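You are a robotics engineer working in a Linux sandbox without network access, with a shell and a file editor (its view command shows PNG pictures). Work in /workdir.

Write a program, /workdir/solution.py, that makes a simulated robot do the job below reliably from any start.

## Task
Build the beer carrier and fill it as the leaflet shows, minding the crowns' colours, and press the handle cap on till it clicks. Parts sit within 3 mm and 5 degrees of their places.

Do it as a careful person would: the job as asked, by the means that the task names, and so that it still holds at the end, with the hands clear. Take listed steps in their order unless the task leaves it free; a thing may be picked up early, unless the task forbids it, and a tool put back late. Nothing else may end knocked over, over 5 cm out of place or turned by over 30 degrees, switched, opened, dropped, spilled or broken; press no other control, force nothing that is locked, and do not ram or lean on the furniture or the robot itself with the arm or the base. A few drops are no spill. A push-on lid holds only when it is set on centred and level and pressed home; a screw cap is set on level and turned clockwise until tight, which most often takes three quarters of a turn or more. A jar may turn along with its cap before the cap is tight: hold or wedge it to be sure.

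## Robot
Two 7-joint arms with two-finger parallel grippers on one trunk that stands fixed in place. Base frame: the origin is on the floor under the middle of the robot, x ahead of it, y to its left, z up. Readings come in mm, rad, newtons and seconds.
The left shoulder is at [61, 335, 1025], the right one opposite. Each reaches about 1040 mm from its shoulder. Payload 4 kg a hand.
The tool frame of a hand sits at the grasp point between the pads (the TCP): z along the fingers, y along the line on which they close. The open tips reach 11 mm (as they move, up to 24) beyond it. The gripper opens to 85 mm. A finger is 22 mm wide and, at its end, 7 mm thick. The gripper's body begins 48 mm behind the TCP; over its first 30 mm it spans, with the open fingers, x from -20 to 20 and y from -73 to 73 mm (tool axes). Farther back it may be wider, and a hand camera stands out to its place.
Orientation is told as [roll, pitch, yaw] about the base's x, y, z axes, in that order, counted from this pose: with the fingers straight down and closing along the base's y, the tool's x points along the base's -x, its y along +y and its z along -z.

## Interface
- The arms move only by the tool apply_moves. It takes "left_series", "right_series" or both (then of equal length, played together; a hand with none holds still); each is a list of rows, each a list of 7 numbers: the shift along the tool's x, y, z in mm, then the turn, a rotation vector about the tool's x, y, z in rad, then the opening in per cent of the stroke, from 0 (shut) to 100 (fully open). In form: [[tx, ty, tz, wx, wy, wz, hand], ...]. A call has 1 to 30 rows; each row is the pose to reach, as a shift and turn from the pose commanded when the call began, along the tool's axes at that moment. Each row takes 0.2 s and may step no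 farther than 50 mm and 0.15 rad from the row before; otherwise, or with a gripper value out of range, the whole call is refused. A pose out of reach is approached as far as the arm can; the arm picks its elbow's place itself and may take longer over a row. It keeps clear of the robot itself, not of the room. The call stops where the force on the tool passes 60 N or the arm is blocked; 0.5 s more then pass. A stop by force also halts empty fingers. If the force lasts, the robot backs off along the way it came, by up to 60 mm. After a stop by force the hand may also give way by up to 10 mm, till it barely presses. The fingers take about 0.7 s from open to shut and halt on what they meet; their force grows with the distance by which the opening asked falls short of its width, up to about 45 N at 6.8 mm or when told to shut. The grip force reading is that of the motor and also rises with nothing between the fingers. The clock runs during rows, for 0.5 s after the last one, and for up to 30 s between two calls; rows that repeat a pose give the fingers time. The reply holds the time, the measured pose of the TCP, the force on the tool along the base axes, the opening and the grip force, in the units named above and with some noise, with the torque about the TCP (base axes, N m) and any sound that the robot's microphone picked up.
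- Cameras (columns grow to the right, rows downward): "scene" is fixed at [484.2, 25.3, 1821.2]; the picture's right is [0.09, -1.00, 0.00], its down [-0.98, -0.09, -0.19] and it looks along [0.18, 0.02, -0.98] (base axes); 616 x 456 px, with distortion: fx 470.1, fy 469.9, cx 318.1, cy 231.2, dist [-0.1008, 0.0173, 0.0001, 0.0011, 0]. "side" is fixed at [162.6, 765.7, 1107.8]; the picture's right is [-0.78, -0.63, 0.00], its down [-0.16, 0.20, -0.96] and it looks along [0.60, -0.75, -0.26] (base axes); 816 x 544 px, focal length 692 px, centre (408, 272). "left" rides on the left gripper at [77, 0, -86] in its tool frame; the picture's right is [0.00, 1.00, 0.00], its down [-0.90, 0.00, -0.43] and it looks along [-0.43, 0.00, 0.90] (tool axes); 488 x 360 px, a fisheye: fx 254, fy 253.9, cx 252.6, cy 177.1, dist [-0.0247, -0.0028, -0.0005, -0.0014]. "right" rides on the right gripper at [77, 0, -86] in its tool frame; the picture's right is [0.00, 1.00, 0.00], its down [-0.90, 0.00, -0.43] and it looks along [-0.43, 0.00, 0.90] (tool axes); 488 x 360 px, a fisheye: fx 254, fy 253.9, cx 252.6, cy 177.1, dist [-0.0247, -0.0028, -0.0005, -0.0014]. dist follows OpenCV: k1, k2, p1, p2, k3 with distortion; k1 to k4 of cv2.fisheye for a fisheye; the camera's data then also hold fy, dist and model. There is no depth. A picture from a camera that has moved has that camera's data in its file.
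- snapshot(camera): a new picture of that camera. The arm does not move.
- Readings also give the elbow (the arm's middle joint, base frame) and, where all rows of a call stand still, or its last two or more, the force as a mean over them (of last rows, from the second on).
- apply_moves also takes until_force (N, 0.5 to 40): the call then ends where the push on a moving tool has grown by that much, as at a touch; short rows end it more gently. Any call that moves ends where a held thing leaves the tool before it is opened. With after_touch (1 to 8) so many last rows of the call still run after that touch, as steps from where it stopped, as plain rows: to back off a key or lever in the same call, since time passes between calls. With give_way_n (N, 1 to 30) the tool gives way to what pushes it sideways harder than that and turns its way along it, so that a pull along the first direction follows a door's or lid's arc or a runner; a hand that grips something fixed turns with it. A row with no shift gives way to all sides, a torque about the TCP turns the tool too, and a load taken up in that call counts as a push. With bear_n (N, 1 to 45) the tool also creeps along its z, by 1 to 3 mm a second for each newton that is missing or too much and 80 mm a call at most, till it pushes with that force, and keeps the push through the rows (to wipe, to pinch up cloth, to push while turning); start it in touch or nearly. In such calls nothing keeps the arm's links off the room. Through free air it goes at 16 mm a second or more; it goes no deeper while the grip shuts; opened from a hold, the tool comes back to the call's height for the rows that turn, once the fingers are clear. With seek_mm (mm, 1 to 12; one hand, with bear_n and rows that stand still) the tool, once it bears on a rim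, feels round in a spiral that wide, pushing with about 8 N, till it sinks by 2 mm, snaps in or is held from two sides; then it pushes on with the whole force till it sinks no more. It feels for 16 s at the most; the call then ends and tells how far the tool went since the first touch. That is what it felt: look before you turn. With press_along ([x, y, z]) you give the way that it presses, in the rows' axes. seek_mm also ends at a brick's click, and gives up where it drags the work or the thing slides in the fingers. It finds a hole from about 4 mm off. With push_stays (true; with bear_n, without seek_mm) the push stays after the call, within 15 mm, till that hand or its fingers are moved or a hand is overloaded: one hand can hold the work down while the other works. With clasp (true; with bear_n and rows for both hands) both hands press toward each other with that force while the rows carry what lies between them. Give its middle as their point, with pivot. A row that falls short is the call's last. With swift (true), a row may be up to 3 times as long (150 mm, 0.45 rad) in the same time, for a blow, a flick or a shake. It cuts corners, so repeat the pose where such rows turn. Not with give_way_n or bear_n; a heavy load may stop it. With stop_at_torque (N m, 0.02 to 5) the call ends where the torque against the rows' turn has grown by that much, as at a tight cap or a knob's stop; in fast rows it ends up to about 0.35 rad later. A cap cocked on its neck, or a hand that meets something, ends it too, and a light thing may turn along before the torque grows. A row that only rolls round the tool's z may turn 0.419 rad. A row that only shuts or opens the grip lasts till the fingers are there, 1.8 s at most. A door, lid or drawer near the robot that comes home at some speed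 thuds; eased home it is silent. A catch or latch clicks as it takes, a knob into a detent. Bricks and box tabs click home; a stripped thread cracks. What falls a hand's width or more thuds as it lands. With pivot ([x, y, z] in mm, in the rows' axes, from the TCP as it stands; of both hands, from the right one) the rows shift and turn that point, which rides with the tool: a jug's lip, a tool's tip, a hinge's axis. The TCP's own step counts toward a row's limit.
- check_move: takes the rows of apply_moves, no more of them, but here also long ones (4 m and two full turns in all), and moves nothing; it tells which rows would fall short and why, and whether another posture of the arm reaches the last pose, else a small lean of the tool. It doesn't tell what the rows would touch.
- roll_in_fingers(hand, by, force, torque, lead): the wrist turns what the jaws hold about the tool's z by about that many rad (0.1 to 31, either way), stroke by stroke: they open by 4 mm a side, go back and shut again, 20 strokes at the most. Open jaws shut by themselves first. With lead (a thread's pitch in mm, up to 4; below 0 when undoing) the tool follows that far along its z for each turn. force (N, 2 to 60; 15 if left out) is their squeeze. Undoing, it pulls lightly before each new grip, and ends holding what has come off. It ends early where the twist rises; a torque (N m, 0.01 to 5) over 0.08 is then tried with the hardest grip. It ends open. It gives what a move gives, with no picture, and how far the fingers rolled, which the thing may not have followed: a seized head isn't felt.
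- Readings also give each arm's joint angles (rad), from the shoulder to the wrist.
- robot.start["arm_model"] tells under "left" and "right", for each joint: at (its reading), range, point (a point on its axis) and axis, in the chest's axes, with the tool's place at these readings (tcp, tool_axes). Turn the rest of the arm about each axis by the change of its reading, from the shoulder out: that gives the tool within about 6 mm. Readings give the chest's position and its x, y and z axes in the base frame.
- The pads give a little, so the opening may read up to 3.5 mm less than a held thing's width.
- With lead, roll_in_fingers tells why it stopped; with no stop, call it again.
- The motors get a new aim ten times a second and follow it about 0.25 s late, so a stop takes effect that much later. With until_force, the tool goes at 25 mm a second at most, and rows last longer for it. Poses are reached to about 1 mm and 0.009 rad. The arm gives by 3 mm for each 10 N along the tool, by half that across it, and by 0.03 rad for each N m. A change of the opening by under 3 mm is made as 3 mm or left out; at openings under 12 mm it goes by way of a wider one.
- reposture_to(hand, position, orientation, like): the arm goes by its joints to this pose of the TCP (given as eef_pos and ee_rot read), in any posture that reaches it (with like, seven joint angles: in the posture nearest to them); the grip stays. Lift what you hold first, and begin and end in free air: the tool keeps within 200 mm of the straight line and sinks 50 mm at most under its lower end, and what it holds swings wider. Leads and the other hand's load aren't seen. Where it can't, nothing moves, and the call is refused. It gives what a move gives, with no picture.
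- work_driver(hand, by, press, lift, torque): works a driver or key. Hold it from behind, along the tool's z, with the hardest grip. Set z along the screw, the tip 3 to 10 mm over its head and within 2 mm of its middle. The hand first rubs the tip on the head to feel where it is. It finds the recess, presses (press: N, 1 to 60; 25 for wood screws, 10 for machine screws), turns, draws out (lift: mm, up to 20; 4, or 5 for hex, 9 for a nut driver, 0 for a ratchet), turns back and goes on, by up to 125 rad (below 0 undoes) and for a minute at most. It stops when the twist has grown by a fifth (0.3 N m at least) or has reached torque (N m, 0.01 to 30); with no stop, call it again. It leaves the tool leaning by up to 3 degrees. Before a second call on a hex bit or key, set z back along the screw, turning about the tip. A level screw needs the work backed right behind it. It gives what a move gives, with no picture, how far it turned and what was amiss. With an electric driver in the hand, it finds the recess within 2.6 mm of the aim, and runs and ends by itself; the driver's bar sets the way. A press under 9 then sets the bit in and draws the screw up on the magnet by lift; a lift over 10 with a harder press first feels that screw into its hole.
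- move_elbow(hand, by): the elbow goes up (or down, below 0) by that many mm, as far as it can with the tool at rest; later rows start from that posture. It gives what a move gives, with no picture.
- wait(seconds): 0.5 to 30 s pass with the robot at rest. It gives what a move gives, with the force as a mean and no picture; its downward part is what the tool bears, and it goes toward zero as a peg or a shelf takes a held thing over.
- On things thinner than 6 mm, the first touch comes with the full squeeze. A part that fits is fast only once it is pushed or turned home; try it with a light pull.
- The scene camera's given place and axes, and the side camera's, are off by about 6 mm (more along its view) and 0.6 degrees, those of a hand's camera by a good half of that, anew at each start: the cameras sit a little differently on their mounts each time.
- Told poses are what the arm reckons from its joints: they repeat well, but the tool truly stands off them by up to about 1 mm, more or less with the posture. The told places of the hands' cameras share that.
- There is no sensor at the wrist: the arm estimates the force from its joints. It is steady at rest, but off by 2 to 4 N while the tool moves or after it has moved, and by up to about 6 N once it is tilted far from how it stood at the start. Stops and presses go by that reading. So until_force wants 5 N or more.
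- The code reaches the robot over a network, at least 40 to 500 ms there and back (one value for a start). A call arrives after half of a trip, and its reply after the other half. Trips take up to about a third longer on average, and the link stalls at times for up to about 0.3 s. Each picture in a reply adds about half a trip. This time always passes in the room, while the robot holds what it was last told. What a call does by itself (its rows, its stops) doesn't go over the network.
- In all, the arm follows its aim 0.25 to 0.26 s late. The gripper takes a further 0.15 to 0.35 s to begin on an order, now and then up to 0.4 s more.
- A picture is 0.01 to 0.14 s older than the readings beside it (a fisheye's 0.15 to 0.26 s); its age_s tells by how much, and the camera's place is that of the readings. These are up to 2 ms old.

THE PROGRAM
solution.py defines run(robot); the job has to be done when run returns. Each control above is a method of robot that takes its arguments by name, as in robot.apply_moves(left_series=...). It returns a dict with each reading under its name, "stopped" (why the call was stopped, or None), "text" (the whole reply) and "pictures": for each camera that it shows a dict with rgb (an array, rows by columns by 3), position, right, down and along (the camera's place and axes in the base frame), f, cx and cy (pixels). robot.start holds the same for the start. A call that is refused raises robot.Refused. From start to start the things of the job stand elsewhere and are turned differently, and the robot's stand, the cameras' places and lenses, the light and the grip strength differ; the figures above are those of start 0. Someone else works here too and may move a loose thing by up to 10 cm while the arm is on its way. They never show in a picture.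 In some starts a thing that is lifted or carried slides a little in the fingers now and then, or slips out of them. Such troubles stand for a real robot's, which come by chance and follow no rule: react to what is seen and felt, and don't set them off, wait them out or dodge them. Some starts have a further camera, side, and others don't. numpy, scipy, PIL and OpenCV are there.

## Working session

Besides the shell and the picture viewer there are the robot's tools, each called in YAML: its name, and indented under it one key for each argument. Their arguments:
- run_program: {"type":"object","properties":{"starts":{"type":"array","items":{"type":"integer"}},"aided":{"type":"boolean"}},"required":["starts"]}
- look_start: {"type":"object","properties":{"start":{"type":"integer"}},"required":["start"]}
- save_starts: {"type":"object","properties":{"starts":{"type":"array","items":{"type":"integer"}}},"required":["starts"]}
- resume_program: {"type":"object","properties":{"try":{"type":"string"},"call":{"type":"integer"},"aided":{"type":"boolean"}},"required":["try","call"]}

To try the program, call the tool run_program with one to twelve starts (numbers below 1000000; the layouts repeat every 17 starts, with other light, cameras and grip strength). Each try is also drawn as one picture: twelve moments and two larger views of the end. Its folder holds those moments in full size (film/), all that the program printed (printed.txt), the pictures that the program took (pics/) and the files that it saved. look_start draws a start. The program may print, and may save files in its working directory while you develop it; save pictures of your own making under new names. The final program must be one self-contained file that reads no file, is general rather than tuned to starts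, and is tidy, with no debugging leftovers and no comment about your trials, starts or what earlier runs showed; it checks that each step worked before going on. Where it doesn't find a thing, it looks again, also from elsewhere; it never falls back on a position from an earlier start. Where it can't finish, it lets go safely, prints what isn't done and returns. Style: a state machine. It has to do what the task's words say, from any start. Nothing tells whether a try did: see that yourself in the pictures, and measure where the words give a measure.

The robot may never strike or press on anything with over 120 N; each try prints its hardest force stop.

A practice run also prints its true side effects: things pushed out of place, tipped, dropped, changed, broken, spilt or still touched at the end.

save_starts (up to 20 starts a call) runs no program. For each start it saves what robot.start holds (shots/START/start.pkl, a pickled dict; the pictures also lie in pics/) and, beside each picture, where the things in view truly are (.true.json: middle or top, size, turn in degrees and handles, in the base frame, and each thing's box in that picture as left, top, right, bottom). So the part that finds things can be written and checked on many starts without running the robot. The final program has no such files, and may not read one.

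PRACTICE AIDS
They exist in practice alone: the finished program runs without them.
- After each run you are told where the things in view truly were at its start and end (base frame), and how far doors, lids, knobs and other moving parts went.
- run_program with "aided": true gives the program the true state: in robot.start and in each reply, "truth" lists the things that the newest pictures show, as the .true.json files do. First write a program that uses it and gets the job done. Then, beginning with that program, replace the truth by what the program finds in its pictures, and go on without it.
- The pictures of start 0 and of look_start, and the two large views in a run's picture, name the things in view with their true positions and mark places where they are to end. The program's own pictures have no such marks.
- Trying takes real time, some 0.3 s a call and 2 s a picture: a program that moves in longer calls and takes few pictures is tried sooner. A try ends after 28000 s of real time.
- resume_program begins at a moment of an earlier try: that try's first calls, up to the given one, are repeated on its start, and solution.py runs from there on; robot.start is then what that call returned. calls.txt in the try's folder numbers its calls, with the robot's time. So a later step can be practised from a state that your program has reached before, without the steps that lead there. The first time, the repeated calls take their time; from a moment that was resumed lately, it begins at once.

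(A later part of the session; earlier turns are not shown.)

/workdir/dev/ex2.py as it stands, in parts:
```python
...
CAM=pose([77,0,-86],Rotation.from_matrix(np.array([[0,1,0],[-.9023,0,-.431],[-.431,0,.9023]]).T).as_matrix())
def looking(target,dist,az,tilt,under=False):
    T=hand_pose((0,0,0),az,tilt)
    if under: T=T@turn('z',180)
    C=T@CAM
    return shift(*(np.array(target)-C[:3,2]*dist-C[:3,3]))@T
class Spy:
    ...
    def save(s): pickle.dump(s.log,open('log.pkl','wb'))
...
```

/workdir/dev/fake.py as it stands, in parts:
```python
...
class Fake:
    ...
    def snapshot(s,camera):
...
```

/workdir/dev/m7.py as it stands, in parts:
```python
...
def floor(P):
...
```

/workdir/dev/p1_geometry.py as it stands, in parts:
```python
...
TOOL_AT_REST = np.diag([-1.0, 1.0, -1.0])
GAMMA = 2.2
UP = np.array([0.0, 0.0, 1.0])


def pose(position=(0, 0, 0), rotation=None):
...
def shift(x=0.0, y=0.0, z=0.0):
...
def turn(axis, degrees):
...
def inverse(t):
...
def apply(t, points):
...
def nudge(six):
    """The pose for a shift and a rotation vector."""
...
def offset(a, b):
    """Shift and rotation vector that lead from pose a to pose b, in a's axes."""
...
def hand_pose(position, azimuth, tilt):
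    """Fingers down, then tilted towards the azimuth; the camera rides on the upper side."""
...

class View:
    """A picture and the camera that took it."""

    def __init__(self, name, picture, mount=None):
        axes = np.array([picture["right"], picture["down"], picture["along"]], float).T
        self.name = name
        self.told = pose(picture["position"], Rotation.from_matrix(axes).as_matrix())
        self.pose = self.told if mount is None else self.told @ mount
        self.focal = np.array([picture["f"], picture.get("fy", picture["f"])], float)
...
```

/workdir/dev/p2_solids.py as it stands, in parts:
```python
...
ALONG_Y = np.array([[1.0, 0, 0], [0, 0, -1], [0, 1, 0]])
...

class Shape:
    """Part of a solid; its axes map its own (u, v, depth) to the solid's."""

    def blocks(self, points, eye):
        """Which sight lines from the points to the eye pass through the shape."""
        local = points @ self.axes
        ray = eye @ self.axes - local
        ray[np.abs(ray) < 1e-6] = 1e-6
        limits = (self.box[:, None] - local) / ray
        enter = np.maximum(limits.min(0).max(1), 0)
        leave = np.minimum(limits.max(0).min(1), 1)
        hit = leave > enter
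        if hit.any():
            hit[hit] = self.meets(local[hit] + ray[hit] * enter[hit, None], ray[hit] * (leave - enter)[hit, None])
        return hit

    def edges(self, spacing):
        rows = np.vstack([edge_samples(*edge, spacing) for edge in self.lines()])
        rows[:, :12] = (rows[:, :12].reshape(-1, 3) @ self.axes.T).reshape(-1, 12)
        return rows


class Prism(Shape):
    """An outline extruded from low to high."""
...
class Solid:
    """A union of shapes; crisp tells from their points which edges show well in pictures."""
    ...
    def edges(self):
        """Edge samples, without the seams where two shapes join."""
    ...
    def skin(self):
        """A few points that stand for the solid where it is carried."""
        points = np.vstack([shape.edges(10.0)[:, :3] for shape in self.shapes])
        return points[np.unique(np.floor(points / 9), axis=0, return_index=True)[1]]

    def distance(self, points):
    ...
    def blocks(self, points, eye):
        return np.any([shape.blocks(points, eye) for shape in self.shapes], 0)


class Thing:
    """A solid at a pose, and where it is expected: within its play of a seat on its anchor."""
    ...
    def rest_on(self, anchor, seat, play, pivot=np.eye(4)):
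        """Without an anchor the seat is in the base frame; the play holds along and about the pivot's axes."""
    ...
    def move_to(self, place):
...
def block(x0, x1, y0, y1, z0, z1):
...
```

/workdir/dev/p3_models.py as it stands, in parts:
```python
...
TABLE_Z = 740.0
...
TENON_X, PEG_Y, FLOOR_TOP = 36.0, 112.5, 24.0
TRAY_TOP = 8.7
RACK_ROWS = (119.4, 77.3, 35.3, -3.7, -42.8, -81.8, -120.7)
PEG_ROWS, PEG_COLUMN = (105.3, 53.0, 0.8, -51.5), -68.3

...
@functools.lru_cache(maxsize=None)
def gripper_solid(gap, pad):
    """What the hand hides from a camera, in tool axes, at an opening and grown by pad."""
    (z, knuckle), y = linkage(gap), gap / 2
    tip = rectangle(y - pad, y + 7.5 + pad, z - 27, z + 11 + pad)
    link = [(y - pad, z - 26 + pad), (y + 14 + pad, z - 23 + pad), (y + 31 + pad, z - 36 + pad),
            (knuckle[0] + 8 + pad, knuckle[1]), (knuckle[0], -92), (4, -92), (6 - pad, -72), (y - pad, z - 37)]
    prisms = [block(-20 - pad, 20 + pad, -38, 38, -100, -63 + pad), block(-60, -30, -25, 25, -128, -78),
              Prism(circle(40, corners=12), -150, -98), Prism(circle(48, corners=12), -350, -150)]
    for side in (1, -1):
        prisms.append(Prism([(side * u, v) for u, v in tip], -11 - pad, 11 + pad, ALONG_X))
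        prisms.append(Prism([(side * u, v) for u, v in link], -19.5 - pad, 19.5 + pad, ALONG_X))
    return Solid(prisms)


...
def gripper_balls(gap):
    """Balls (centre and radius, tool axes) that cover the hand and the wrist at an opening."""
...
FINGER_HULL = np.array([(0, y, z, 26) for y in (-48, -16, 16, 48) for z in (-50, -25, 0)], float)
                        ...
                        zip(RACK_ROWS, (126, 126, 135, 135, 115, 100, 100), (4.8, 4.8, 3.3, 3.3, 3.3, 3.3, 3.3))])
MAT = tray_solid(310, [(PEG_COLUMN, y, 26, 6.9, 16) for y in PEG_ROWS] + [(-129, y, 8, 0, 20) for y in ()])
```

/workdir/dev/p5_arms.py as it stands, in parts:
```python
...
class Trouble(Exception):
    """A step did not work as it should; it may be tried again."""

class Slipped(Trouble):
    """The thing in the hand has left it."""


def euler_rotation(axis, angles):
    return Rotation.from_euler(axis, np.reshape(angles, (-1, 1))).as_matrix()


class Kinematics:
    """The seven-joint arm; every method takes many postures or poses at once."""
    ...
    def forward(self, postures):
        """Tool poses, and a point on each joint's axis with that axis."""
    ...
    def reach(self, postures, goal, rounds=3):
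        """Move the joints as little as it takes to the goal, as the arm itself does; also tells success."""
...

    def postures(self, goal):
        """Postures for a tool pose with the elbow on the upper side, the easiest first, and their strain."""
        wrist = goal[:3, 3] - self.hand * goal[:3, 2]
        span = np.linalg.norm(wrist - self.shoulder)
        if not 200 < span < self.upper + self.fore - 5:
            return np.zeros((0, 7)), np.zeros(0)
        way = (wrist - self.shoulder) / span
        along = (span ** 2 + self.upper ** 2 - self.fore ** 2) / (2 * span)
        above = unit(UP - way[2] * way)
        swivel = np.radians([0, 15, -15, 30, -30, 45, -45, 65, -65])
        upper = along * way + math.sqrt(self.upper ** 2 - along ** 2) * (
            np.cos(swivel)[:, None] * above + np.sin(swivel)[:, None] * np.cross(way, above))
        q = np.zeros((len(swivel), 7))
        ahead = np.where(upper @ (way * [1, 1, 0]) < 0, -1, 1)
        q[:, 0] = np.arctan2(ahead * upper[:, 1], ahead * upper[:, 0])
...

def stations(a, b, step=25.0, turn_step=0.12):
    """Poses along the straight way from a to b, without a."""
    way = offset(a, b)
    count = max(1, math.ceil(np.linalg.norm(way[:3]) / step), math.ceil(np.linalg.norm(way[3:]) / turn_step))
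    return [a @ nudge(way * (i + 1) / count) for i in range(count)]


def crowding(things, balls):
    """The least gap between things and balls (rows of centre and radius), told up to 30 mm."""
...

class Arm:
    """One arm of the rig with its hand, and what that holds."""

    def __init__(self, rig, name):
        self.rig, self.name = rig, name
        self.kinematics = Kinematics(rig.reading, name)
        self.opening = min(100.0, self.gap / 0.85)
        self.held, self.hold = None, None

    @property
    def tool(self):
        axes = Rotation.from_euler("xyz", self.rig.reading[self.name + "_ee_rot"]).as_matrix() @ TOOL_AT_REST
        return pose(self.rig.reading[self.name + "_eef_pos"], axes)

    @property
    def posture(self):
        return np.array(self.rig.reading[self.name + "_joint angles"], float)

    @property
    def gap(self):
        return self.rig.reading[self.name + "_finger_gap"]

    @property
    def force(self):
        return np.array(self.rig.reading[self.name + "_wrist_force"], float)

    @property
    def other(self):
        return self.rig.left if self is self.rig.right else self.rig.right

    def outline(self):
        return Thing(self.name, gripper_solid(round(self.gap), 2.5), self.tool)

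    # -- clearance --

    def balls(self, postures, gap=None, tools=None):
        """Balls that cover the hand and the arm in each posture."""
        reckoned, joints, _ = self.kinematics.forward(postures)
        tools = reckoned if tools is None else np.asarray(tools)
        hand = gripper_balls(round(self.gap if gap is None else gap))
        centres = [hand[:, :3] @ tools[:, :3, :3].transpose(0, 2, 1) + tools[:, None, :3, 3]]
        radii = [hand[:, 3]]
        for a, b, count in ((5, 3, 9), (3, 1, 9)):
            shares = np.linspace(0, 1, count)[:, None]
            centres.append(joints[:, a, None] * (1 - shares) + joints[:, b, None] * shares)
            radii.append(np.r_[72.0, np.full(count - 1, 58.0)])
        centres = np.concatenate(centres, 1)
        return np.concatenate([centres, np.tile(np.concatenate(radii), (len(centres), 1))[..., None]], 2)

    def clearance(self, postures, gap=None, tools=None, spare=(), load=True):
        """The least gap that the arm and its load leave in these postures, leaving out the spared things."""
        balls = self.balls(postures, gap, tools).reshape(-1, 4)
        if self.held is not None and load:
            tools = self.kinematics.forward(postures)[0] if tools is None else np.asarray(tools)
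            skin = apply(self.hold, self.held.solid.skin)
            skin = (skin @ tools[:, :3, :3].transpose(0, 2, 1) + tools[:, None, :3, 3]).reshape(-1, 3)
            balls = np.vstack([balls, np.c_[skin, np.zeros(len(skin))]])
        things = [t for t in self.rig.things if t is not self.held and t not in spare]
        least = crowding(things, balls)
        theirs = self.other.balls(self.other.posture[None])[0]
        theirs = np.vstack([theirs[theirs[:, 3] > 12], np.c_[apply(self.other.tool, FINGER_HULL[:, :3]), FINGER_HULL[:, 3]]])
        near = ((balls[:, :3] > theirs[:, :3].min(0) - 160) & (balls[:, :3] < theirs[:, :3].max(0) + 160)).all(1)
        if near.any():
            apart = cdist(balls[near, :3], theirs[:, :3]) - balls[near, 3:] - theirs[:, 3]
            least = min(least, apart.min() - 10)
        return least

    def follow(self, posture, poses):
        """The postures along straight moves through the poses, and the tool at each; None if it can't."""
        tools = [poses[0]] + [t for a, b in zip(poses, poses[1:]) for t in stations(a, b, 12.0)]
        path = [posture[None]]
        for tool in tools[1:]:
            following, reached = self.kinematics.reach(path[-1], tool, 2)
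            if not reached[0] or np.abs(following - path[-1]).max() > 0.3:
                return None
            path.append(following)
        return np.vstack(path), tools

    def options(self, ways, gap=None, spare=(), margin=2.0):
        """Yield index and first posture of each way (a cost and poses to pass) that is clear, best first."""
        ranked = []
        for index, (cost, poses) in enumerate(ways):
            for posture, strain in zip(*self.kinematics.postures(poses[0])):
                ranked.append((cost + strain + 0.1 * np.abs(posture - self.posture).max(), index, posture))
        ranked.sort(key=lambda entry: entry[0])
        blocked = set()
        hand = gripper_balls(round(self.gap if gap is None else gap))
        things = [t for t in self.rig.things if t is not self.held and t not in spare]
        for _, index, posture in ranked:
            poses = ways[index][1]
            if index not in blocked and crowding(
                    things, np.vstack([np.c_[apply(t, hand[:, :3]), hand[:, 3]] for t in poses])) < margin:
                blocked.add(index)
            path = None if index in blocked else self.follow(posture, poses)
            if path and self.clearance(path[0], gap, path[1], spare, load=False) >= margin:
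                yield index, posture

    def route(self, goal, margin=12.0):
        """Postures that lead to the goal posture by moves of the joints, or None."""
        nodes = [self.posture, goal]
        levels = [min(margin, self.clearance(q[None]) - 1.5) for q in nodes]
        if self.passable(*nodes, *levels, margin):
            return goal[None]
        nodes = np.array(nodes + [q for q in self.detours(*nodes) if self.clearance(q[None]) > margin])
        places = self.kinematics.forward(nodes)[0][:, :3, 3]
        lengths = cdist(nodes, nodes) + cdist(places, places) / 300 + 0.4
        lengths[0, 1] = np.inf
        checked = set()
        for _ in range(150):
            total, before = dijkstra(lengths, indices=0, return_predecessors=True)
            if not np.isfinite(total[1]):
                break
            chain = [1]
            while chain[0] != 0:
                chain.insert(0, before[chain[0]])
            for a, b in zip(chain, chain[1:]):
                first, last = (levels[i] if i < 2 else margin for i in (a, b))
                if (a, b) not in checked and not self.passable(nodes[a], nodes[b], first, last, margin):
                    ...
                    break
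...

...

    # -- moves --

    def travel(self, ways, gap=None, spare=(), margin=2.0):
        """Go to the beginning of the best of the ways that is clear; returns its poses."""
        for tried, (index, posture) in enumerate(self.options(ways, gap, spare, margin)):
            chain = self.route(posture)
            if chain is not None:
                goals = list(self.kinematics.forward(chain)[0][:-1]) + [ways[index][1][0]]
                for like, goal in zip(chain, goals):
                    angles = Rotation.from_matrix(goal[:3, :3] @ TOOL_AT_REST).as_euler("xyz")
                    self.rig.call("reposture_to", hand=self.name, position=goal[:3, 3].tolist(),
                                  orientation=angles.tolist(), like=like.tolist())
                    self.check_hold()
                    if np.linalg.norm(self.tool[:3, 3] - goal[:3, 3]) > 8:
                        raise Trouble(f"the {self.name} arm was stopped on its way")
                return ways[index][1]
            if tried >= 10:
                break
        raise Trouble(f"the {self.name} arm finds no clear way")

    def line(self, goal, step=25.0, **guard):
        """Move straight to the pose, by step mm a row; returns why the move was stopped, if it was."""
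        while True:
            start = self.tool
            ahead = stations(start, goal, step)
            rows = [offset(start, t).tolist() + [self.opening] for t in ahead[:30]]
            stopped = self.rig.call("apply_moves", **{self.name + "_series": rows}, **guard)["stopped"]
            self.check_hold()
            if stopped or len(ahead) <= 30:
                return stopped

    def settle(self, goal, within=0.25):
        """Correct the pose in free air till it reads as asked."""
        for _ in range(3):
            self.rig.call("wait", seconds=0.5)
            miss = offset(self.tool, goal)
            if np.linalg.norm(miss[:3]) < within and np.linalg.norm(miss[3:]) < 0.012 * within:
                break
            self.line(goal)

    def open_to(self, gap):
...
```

View /workdir/v/c.png

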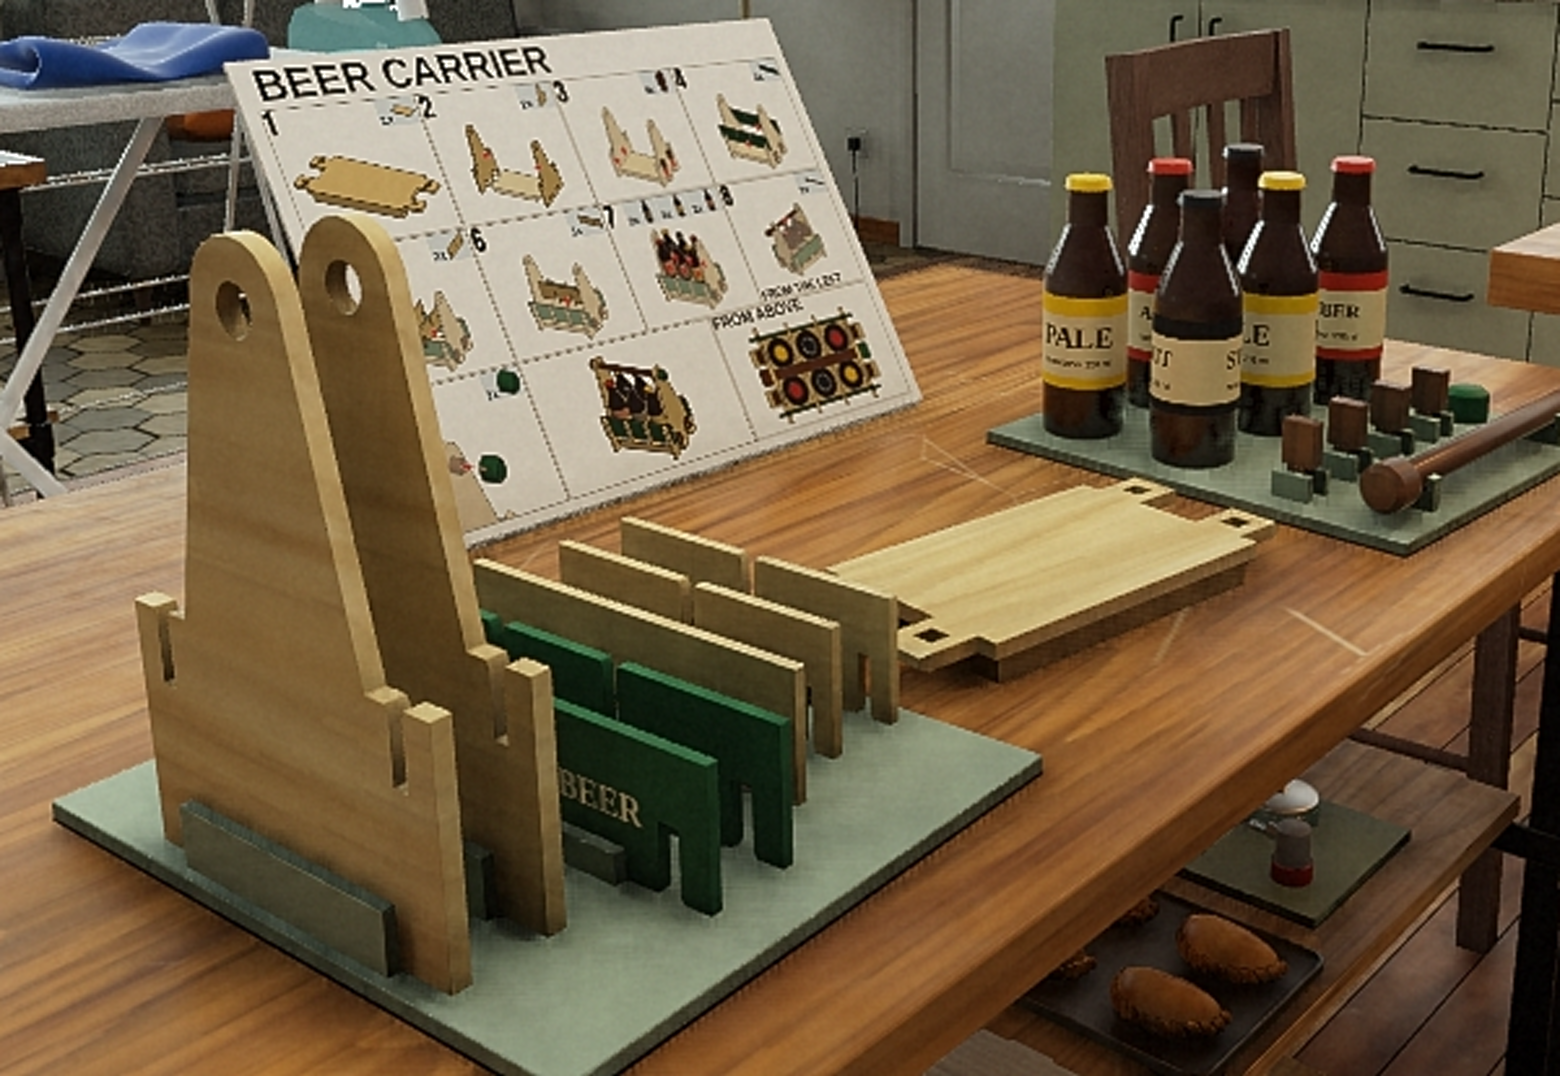

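```bash
cd /workdir && python3 dev/lm.py runs/003_start0/log.pkl v/a.png 3 1.3 0 1 2 3 4 5 6 7 8 && python3 dev/lm.py runs/004_start0/log.pkl v/b.png 3 1.2 28 29 30 31 32 33
```

```text
(no output)
```

View /workdir/v/a.png

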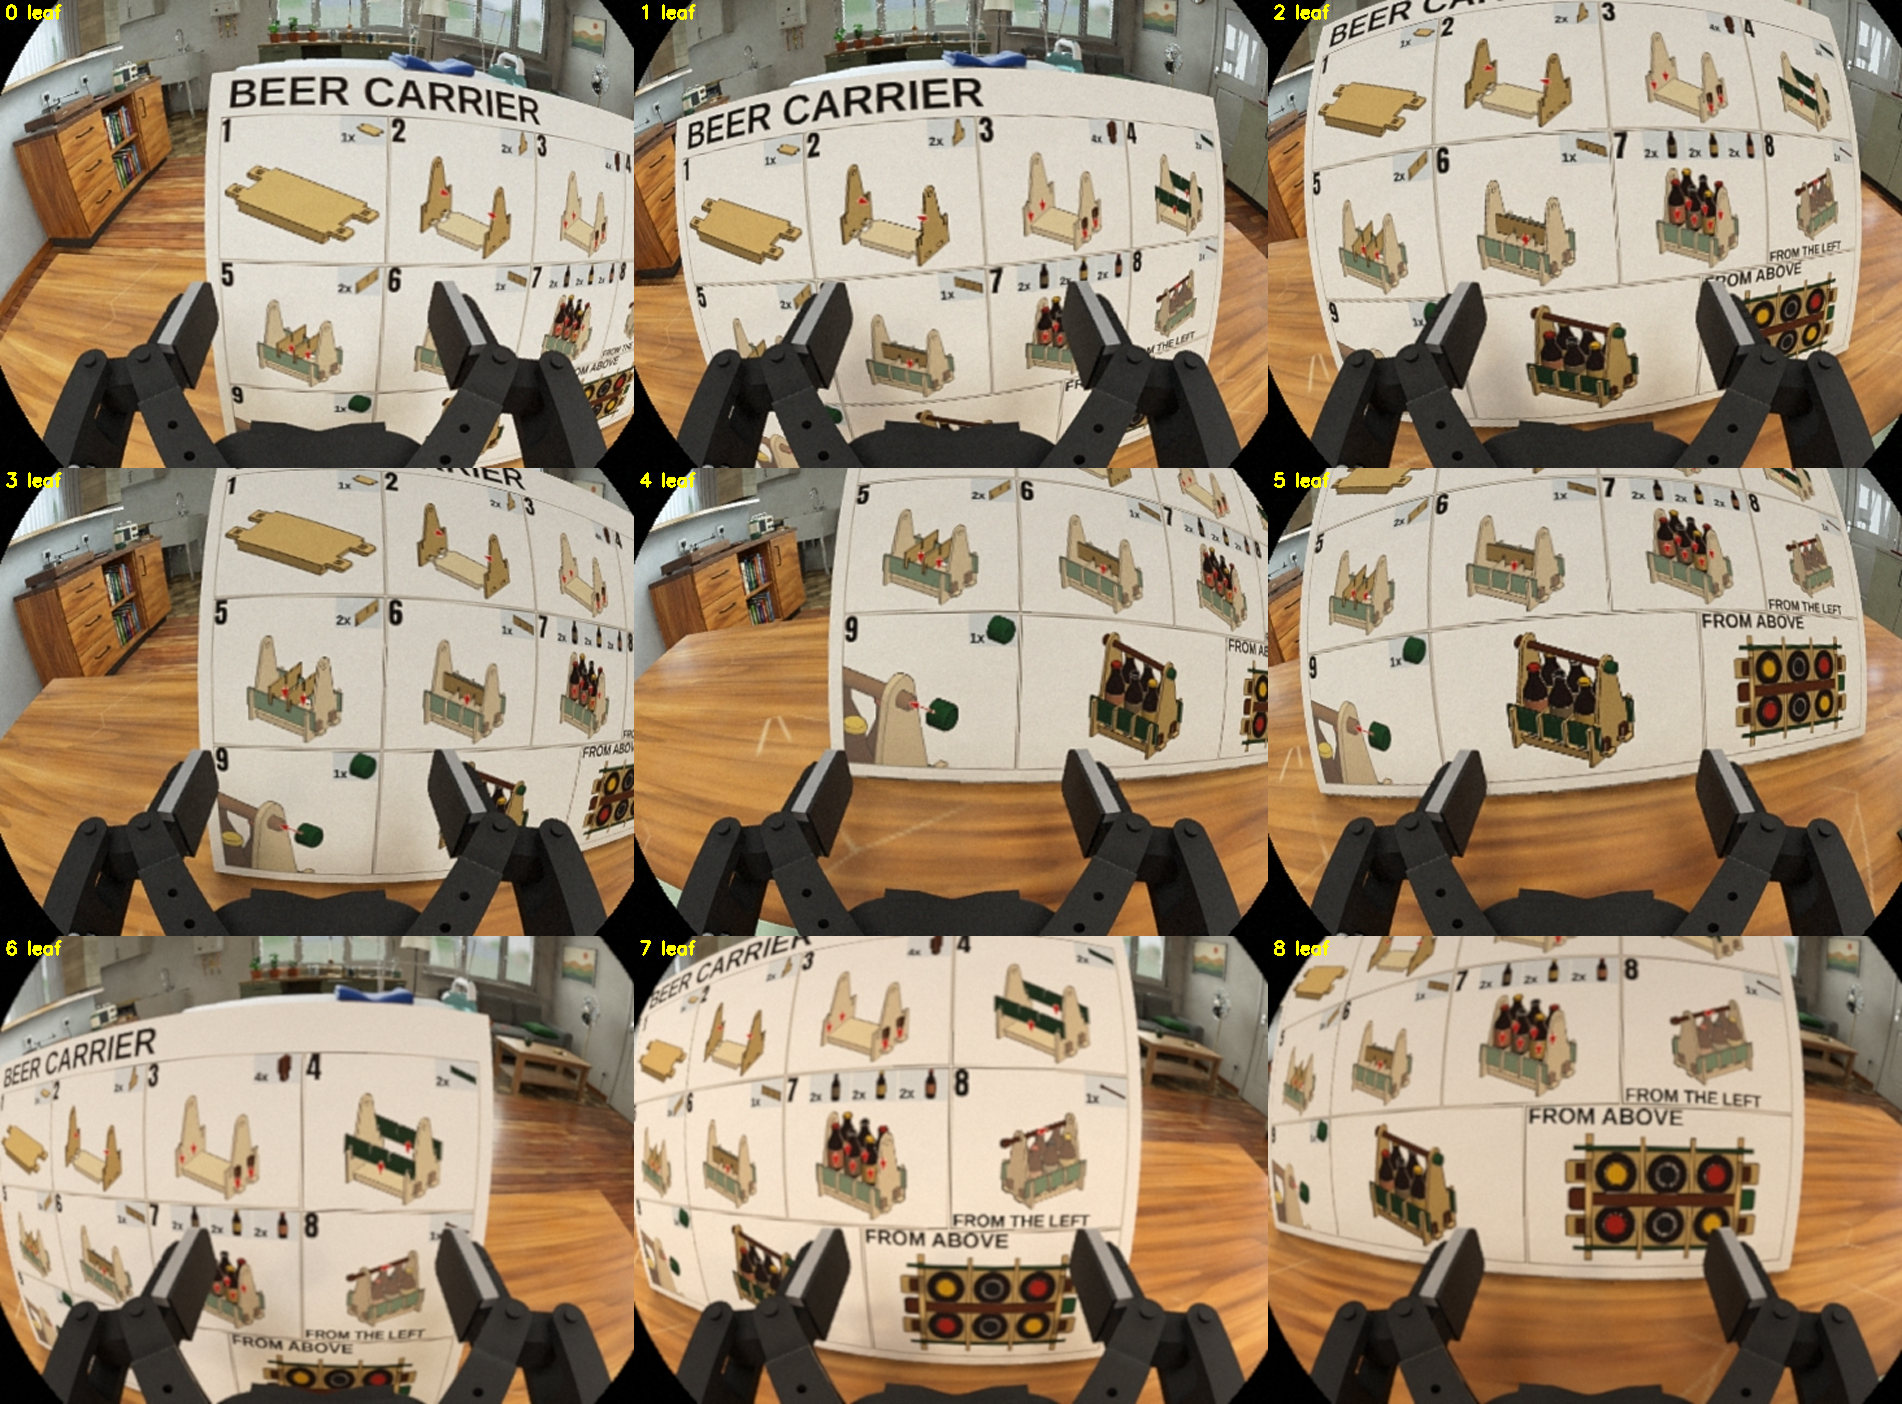

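View /workdir/v/b.png

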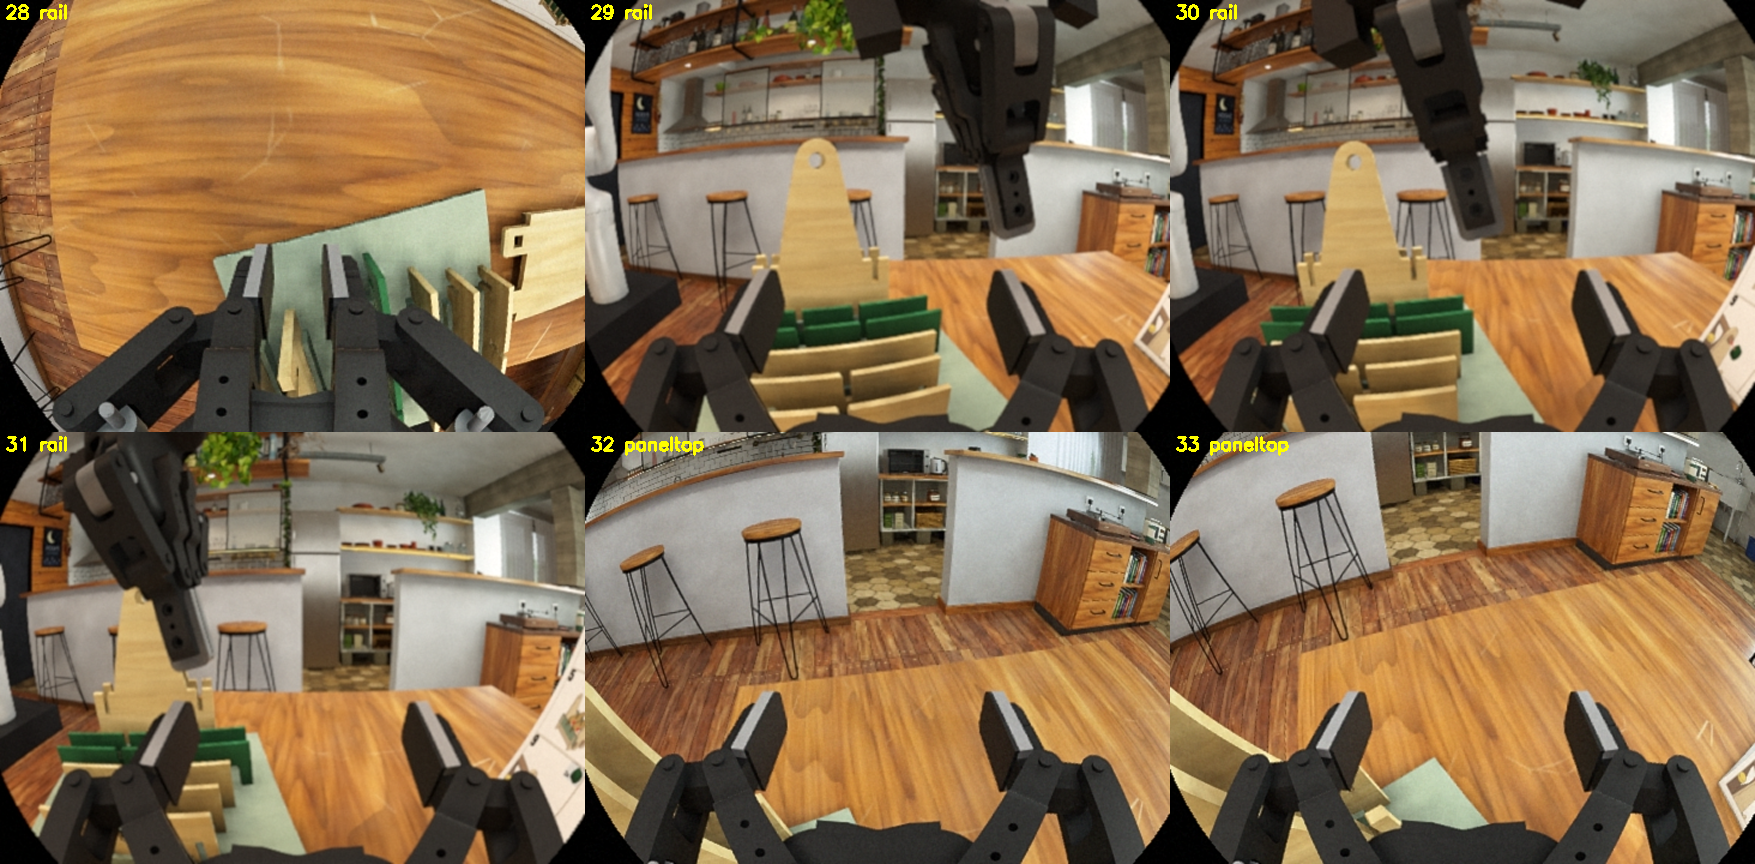

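```bash
cd /workdir/dev && cp p5_arms.py old/p5_arms_v1.py && python3 - <<'EOF'
s=open('p5_arms.py').read()
head=s[:s.index('class Arm:')]
head=head.replace('''class Slipped(Trouble):
    """The thing in the hand has left it."""
''','''class Slipped(Trouble):
    """The thing in the hand has left it."""


class NoWay(Trouble):
    """An arm finds no clear way to where it is wanted."""
''')
route=s[s.index('    def route(self'):s.index('    # -- moves --')]
route=route.replace('self.hold','self.held.seat')
new=head+'''class Arm:
    """One arm of the rig with its hand, and what that holds."""

    def __init__(self, rig, name, side):
        self.rig, self.name, self.side = rig, name, side
        self.kinematics = Kinematics(rig.reading, name)
        self.opening = min(100.0, self.gap / 0.85)
        self.aim = self.tool
        self.hand = Thing(name + " hand", gripper_solid(round(self.gap)), self.tool)
        self.held, self.width = None, 0.0

    @property
    def tool(self):
        axes = Rotation.from_euler("xyz", self.rig.reading[self.name + "_ee_rot"]).as_matrix() @ TOOL_AT_REST
        return pose(self.rig.reading[self.name + "_eef_pos"], axes)

    @property
    def posture(self):
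        return np.array(self.rig.reading[self.name + "_joint angles"], float)

    @property
    def gap(self):
        return self.rig.reading[self.name + "_finger_gap"]

    @property
    def force(self):
        return np.array(self.rig.reading[self.name + "_wrist_force"], float)

    @property
    def other(self):
        return self.rig.left if self is self.rig.right else self.rig.right

    # -- clearance --

    def balls(self, postures, gap=None, tools=None):
        """Balls that cover the hand and the arm in each posture."""
        reckoned, joints, _ = self.kinematics.forward(postures)
        tools = reckoned if tools is None else tools
        balls = [placed(gripper_balls(round(self.gap if gap is None else gap)), tools)]
        shares = np.linspace(0, 1, 9)[:, None, None]
        for a, b in ((5, 3), (3, 1)):
            centres = joints[:, a] * (1 - shares) + joints[:, b] * shares
            radii = np.broadcast_to(np.where(shares == 0, 66.0, 56.0), centres.shape[:2] + (1,))
            balls.append(np.concatenate([centres, radii], 2).reshape(-1, 4))
        return np.vstack(balls)

    def obstacles(self, spare=()):
        carried = self.hand.family
        return [thing for thing in self.rig.things if thing not in carried and thing not in spare]

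    def apart(self, balls):
        """The least gap between the balls and the other arm, less a margin."""
        theirs = self.other.balls(self.other.posture[None])
        theirs = np.vstack([theirs[theirs[:, 3] > 12], placed(FINGER_HULL, [self.other.tool])])
        near = ((balls[:, :3] > theirs[:, :3].min(0) - 160) & (balls[:, :3] < theirs[:, :3].max(0) + 160)).all(1)
        if not near.any():
            return 30.0
        return (cdist(balls[near, :3], theirs[:, :3]) - balls[near, 3:] - theirs[:, 3]).min() - 10

    def clearance(self, postures):
        """The least gap that the arm and its load leave in these postures."""
        balls = self.balls(postures)
        if self.held is not None:
            tools = self.kinematics.forward(postures)[0] @ inverse(self.tool)
            balls = np.vstack([balls, placed(self.held.solid.skin, tools @ self.held.pose)])
        return min(crowding(self.obstacles(), balls), self.apart(balls))

    def follow(self, posture, tools):
        """The postures that take the tool through the poses by small steps; None if it can't."""
        path = [posture[None]]
        for tool in tools[1:]:
            following, reached = self.kinematics.reach(path[-1], tool, 2)
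            if not reached[0] or np.abs(following - path[-1]).max() > 0.3:
                return None
            path.append(following)
        return np.vstack(path)

    def options(self, ways, gap=None, spare=(), margin=2.0, alone=False, near=None):
        """Yield cost, index and first posture of each way (a cost and poses to pass) that is clear, best first."""
        things, near = self.obstacles(spare), self.posture if near is None else near
        hand = gripper_balls(round(self.gap if gap is None else gap))
        ranked, paths = [], {}
        for index, (cost, poses) in enumerate(ways):
            if all(self.kinematics.spans(t) for t in poses):
                paths[index] = np.array([poses[0]] + stations(poses, 12.0))
                room = crowding(things, placed(hand, paths[index]))
                if room >= margin:
                    cost += 1.5 / (room - margin + 1)
                    ranked += [(cost + strain + 0.1 * np.abs(posture - near).max(), index, posture)
                               for posture, strain in zip(*self.kinematics.postures(poses[0]))]
        for cost, index, posture in sorted(ranked, key=lambda entry: entry[0]):
            postures = self.follow(posture, paths[index])
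            if postures is not None:
                balls = self.balls(postures, gap, paths[index])
                if crowding(things, balls) >= margin and (alone or self.apart(balls) >= margin):
                    yield cost, index, posture

'''+route+'''    # -- moves --

    def travel(self, ways, gap=None, spare=(), margin=2.0):
        """Go to the beginning of the best of the ways that is clear; returns its index."""
        for _, index, posture in itertools.islice(self.options(ways, gap, spare, margin), 12):
            chain = self.route(posture)
            if chain is not None:
                goals = list(self.kinematics.forward(chain)[0][:-1]) + [ways[index][1][0]]
                if all(self.swing(goal, like) for goal, like in zip(goals, chain)):
                    return index
        raise NoWay(f"the {self.name} arm finds no clear way")

    def swing(self, goal, like):
        """Go by the joints to a pose; tells whether the robot took the order."""
        angles = Rotation.from_matrix(goal[:3, :3] @ TOOL_AT_REST).as_euler("xyz")
        try:
            self.rig.call("reposture_to", hand=self.name, position=goal[:3, 3].tolist(),
                          orientation=angles.tolist(), like=like.tolist())
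        except self.rig.robot.Refused:
            return False
        arrived = np.linalg.norm(self.tool[:3, 3] - goal[:3, 3]) < 4 and not self.rig.reading["stopped"]
        self.aim = goal if arrived else self.tool
        self.check_hold()
        if not arrived:
            raise Trouble(f"the {self.name} arm was stopped on its way")
        return True

    def rows(self, poses):
        return {self.name + "_series": [offset(self.aim, t).tolist() + [self.opening] for t in poses]}

    def line(self, *goals, step=20.0, **guard):
        """Move straight through the poses, by step mm a row; tells whether the move ran to its end."""
        ahead = stations([self.aim, *goals], step)
        while ahead:
            poses, ahead = ahead[:30], ahead[30:]
            stopped = self.rig.call("apply_moves", **self.rows(poses), **guard)["stopped"]
            self.aim = self.got_to(poses) if stopped else poses[-1]
            self.check_hold()
            if stopped:
                return False
        return True

    def got_to(self, poses):
        """The pose commanded after a stop: on the way, as far along as the tool got."""
        way = np.array([self.aim] + stations([self.aim, *poses], 0.1))
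        misses = np.linalg.norm(way[:, :3, 3] - self.tool[:3, 3], axis=1)
        return way[misses.argmin()] if misses.min() < 4 else self.tool

    def open_to(self, gap):
        if abs(gap - 0.85 * self.opening) > 0.5 or abs(gap - self.gap) > 3:
            self.opening = min(100.0, gap / 0.85)
            self.rig.call("apply_moves", **self.rows([self.aim] * 2))

    def check_hold(self):
        if self.held is not None and self.gap < self.width - 4.0:
            thing, self.held = self.held, None
            thing.rest_on(None, thing.pose, LOOSE)
            raise Slipped(f"the {thing.name} slipped out of the {self.name} hand")


class Rig:
    """The robot, its newest readings and the things that are known to be round it."""

    def __init__(self, robot):
        self.robot, self.reading = robot, robot.start
        self.arms = self.left, self.right = Arm(self, "left", 1), Arm(self, "right", -1)
        self.mounts = {"left": np.eye(4), "right": np.eye(4)}
        self.things = []
        self.at_rest = True

    def call(self, control, **arguments):
        self.reading = getattr(self.robot, control)(**arguments)
        self.at_rest = control == "wait"
        for arm in self.arms:
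            arm.hand.solid = gripper_solid(round(arm.gap))
            arm.hand.move_to(arm.tool)
        return self.reading

    def rest(self):
        if not self.at_rest:
            self.call("wait", seconds=0.5)

    def view(self, arm):
        self.rest()
        picture = self.robot.snapshot(camera=arm.name)["pictures"][arm.name]
        view = View(arm.name, picture, self.mounts[arm.name])
        view.hands = [Thing(each.hand.name, each.hand.solid, each.tool) for each in self.arms]
        return view
'''
new=new.replace('''def stations(a, b, step=25.0, turn_step=0.12):
    """Poses along the straight way from a to b, without a."""
    way = offset(a, b)
    count = max(1, math.ceil(np.linalg.norm(way[:3]) / step), math.ceil(np.linalg.norm(way[3:]) / turn_step))
    return [a @ nudge(way * (i + 1) / count) for i in range(count)]
''','''def stations(poses, step):
    """Poses along the straight ways through the given ones, without the first."""
    found = []
    for a, b in zip(poses, poses[1:]):
        way = offset(a, b)
        turn_step = np.clip(step / 150, 0.02, 0.12)
        count = max(1, math.ceil(np.linalg.norm(way[:3]) / step), math.ceil(np.linalg.norm(way[3:]) / turn_step))
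        found += [a @ nudge(way * (i + 1) / count) for i in range(count)]
    return found


def placed(balls, poses):
    """The balls (rows of centre and radius) at each of the poses."""
    poses = np.asarray(poses)
    centres = balls[:, :3] @ poses[:, :3, :3].transpose(0, 2, 1) + poses[:, None, :3, 3]
    return np.c_[centres.reshape(-1, 3), np.tile(balls[:, 3], len(poses))]
''')
new=new.replace('''    def postures(self, goal):
        """Postures for a tool pose with the elbow on the upper side, the easiest first, and their strain."""
        wrist = goal[:3, 3] - self.hand * goal[:3, 2]
        span = np.linalg.norm(wrist - self.shoulder)
        if not 200 < span < self.upper + self.fore - 5:
            return np.zeros((0, 7)), np.zeros(0)
''','''    def spans(self, goal):
        """Whether the wrist lies within the arm's span for this tool pose."""
        return 200 < np.linalg.norm(goal[:3, 3] - self.hand * goal[:3, 2] - self.shoulder) < self.upper + self.fore - 8

    def postures(self, goal):
        """Postures for a tool pose with the elbow on the upper side, the easiest first, and their strain."""
        if not self.spans(goal):
            return np.zeros((0, 7)), np.zeros(0)
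        wrist = goal[:3, 3] - self.hand * goal[:3, 2]
        span = np.linalg.norm(wrist - self.shoulder)
''')
open('p5_arms.py','w').write(new)

s=open('p3_models.py').read()
s=s.replace('''def gripper_solid(gap, pad):
    """What the hand hides from a camera, in tool axes, at an opening and grown by pad."""''','''def gripper_solid(gap, pad=2.5):
    """What the hand hides from a camera, in tool axes, at an opening and grown by pad."""''')
s=s.replace(''' + [(-129, y, 8, 0, 20) for y in ()])''',''')
TABLE = Solid([block(330, 1280, -590, 660, 690, TABLE_Z), block(-200, 1000, -1200, -590, 0, 930)])
LEAFLET = Solid([Prism([(0, 0), (180, 0), (135, 275)], -260, 260, ALONG_Y)])''')
s=s.replace('''TRAY_TOP = 8.7
''','''TRAY_TOP = 8.7
LOOSE = (20, 20, 0.3, 0.001, 0.001, 0.2)
''')
open('p3_models.py','w').write(s)

s=open('p2_solids.py').read()
s=s.replace('''        """A few points that stand for the solid where it is carried."""
        points = np.vstack([shape.edges(10.0)[:, :3] for shape in self.shapes])
        return points[np.unique(np.floor(points / 9), axis=0, return_index=True)[1]]
''','''        """A few points, as balls without size, that stand for the solid where it is carried."""
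        points = np.vstack([shape.edges(10.0)[:, :3] for shape in self.shapes])
        points = points[np.unique(np.floor(points / 9), axis=0, return_index=True)[1]]
        return np.c_[points, np.zeros(len(points))]
''')
s=s.replace('''class Shape:
    """Part of a solid; its axes map its own (u, v, depth) to the solid's."""

    def blocks(self, points, eye):
        """Which sight lines from the points to the eye pass through the shape."""
        local = points @ self.axes
        ray = eye @ self.axes - local
        ray[np.abs(ray) < 1e-6] = 1e-6
        limits = (self.box[:, None] - local) / ray
        enter = np.maximum(limits.min(0).max(1), 0)
        leave = np.minimum(limits.max(0).min(1), 1)
        hit = leave > enter
''','''def through_box(box, points, eye):
    """The sight lines from the points to the eye, and at which shares of them they enter and leave the box."""
    ray = eye - points
    ray[np.abs(ray) < 1e-6] = 1e-6
    limits = (box[:, None] - points) / ray
    return ray, np.maximum(limits.min(0).max(1), 0), np.minimum(limits.max(0).min(1), 1)


class Shape:
    """Part of a solid; its axes map its own (u, v, depth) to the solid's."""

    def blocks(self, points, eye):
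        """Which sight lines from the points to the eye pass through the shape."""
        local = points @ self.axes
        ray, enter, leave = through_box(self.box, local, eye @ self.axes)
        hit = leave > enter
''')
s=s.replace('''        return np.any([shape.blocks(points, eye) for shape in self.shapes], 0)
''','''        _, enter, leave = through_box(self.box, points, eye)
        hit = leave > enter
        if hit.any():
            hit[hit] = np.any([shape.blocks(points[hit], eye) for shape in self.shapes], 0)
        return hit
''')
open('p2_solids.py','w').write(s)
s=open('p1_geometry.py').read()
s=s.replace('''UP = np.array([0.0, 0.0, 1.0])
''','''UP = np.array([0.0, 0.0, 1.0])
EYE, EYE_SLANT = (77.0, 0.0, -86.0), 25.5
''')
s=s.replace('''class View:''','''def looking(target, distance, azimuth, tilt, above=12.0):
    """The hand's pose from which its camera has the target so many degrees above the picture's middle."""
    hand = hand_pose((0, 0, 0), azimuth, tilt)
    sight = (hand @ turn("y", above - EYE_SLANT))[:3, 2]
    return shift(*(np.asarray(target) - distance * sight - apply(hand, EYE))) @ hand


class View:''')
open('p1_geometry.py','w').write(s)
EOF
cat > ex3.py <<'EOF'
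from lib import *
from ex2 import Spy
def explore(robot):
    spy=Spy(robot); rig=Rig(spy)
    rig.things=[Thing('table',TABLE),Thing('unknown',Solid([block(540,1250,-600,640,700,1005)]))]
    for A in rig.arms:
        A.travel([(0,[hand_pose((480,A.side*190,1040),0,32)])]); 
    for A in rig.arms: spy.tag='survey'; rig.view(A)
    spy.snapshot(camera='scene')
    spy.save()
EOF
sed -i 's/^def looking/def looking_old/' ex2.py
cat > ../solution.py <<'EOF'
import sys; sys.path.insert(0,'/workdir/dev')
from ex3 import explore
def run(robot): explore(robot)
EOF
python3 -c "
from ex3 import *
from fake import Fake
class F(Fake):
    def put(s,h,q): r=Fake.put(s,h,q); r['stopped']=None; return r
explore(F(0))"
```

```text
repos left 0.0 [ 480.  190. 1040.] F [0.0, 0.0, 0.0] gap 85.1 dq 0.00 e [-0.  0.  0.]  0.0s
repos right 0.0 [ 480. -190. 1040.] F [0.0, 0.0, 0.0] gap 85.1 dq 0.00 e [0. 0. 0.]  0.0s
  snap 0 left survey
  snap 1 right survey
  snap 2 scene survey
```

```bash
cd /workdir && cat solution.py && cat dev/ex3.py && ls runs && grep -n "def \|^class " dev/p5_arms.py
```

```text
import sys; sys.path.insert(0,'/workdir/dev')
from ex3 import explore
def run(robot): explore(robot)
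from lib import *
from ex2 import Spy
def explore(robot):
    spy=Spy(robot); rig=Rig(spy)
    rig.things=[Thing('table',TABLE),Thing('unknown',Solid([block(540,1250,-600,640,700,1005)]))]
    for A in rig.arms:
        A.travel([(0,[hand_pose((480,A.side*190,1040),0,32)])]); 
    for A in rig.arms: spy.tag='survey'; rig.view(A)
    spy.snapshot(camera='scene')
    spy.save()
002_start0
003_start0
004_start0
005_start0
5:class Trouble(Exception):
9:class Slipped(Trouble):
13:class NoWay(Trouble):
17:def euler_rotation(axis, angles):
21:class Kinematics:
24:    def __init__(self, start, hand):
36:    def forward(self, postures):
51:    def reach(self, postures, goal, rounds=3):
64:    def spans(self, goal):
68:    def postures(self, goal):
101:def between(a, b, share):
105:def stations(poses, step):
116:def placed(balls, poses):
123:def crowding(things, balls):
128:class Arm:
131:    def __init__(self, rig, name, side):
140:    def tool(self):
145:    def posture(self):
149:    def gap(self):
153:    def force(self):
157:    def other(self):
162:    def balls(self, postures, gap=None, tools=None):
174:    def obstacles(self, spare=()):
178:    def apart(self, balls):
187:    def clearance(self, postures):
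195:    def follow(self, posture, tools):
205:    def options(self, ways, gap=None, spare=(), margin=2.0, alone=False, near=None):
225:    def route(self, goal, margin=12.0):
253:    def detours(self, first, last):
273:    def passable(self, a, b, first, last, margin):
294:    def travel(self, ways, gap=None, spare=(), margin=2.0):
304:    def swing(self, goal, like):
319:    def rows(self, poses):
322:    def line(self, *goals, step=20.0, **guard):
334:    def got_to(self, poses):
340:    def open_to(self, gap):
345:    def check_hold(self):
352:class Rig:
355:    def __init__(self, robot):
362:    def call(self, control, **arguments):
370:    def rest(self):
374:    def view(self, arm):
```

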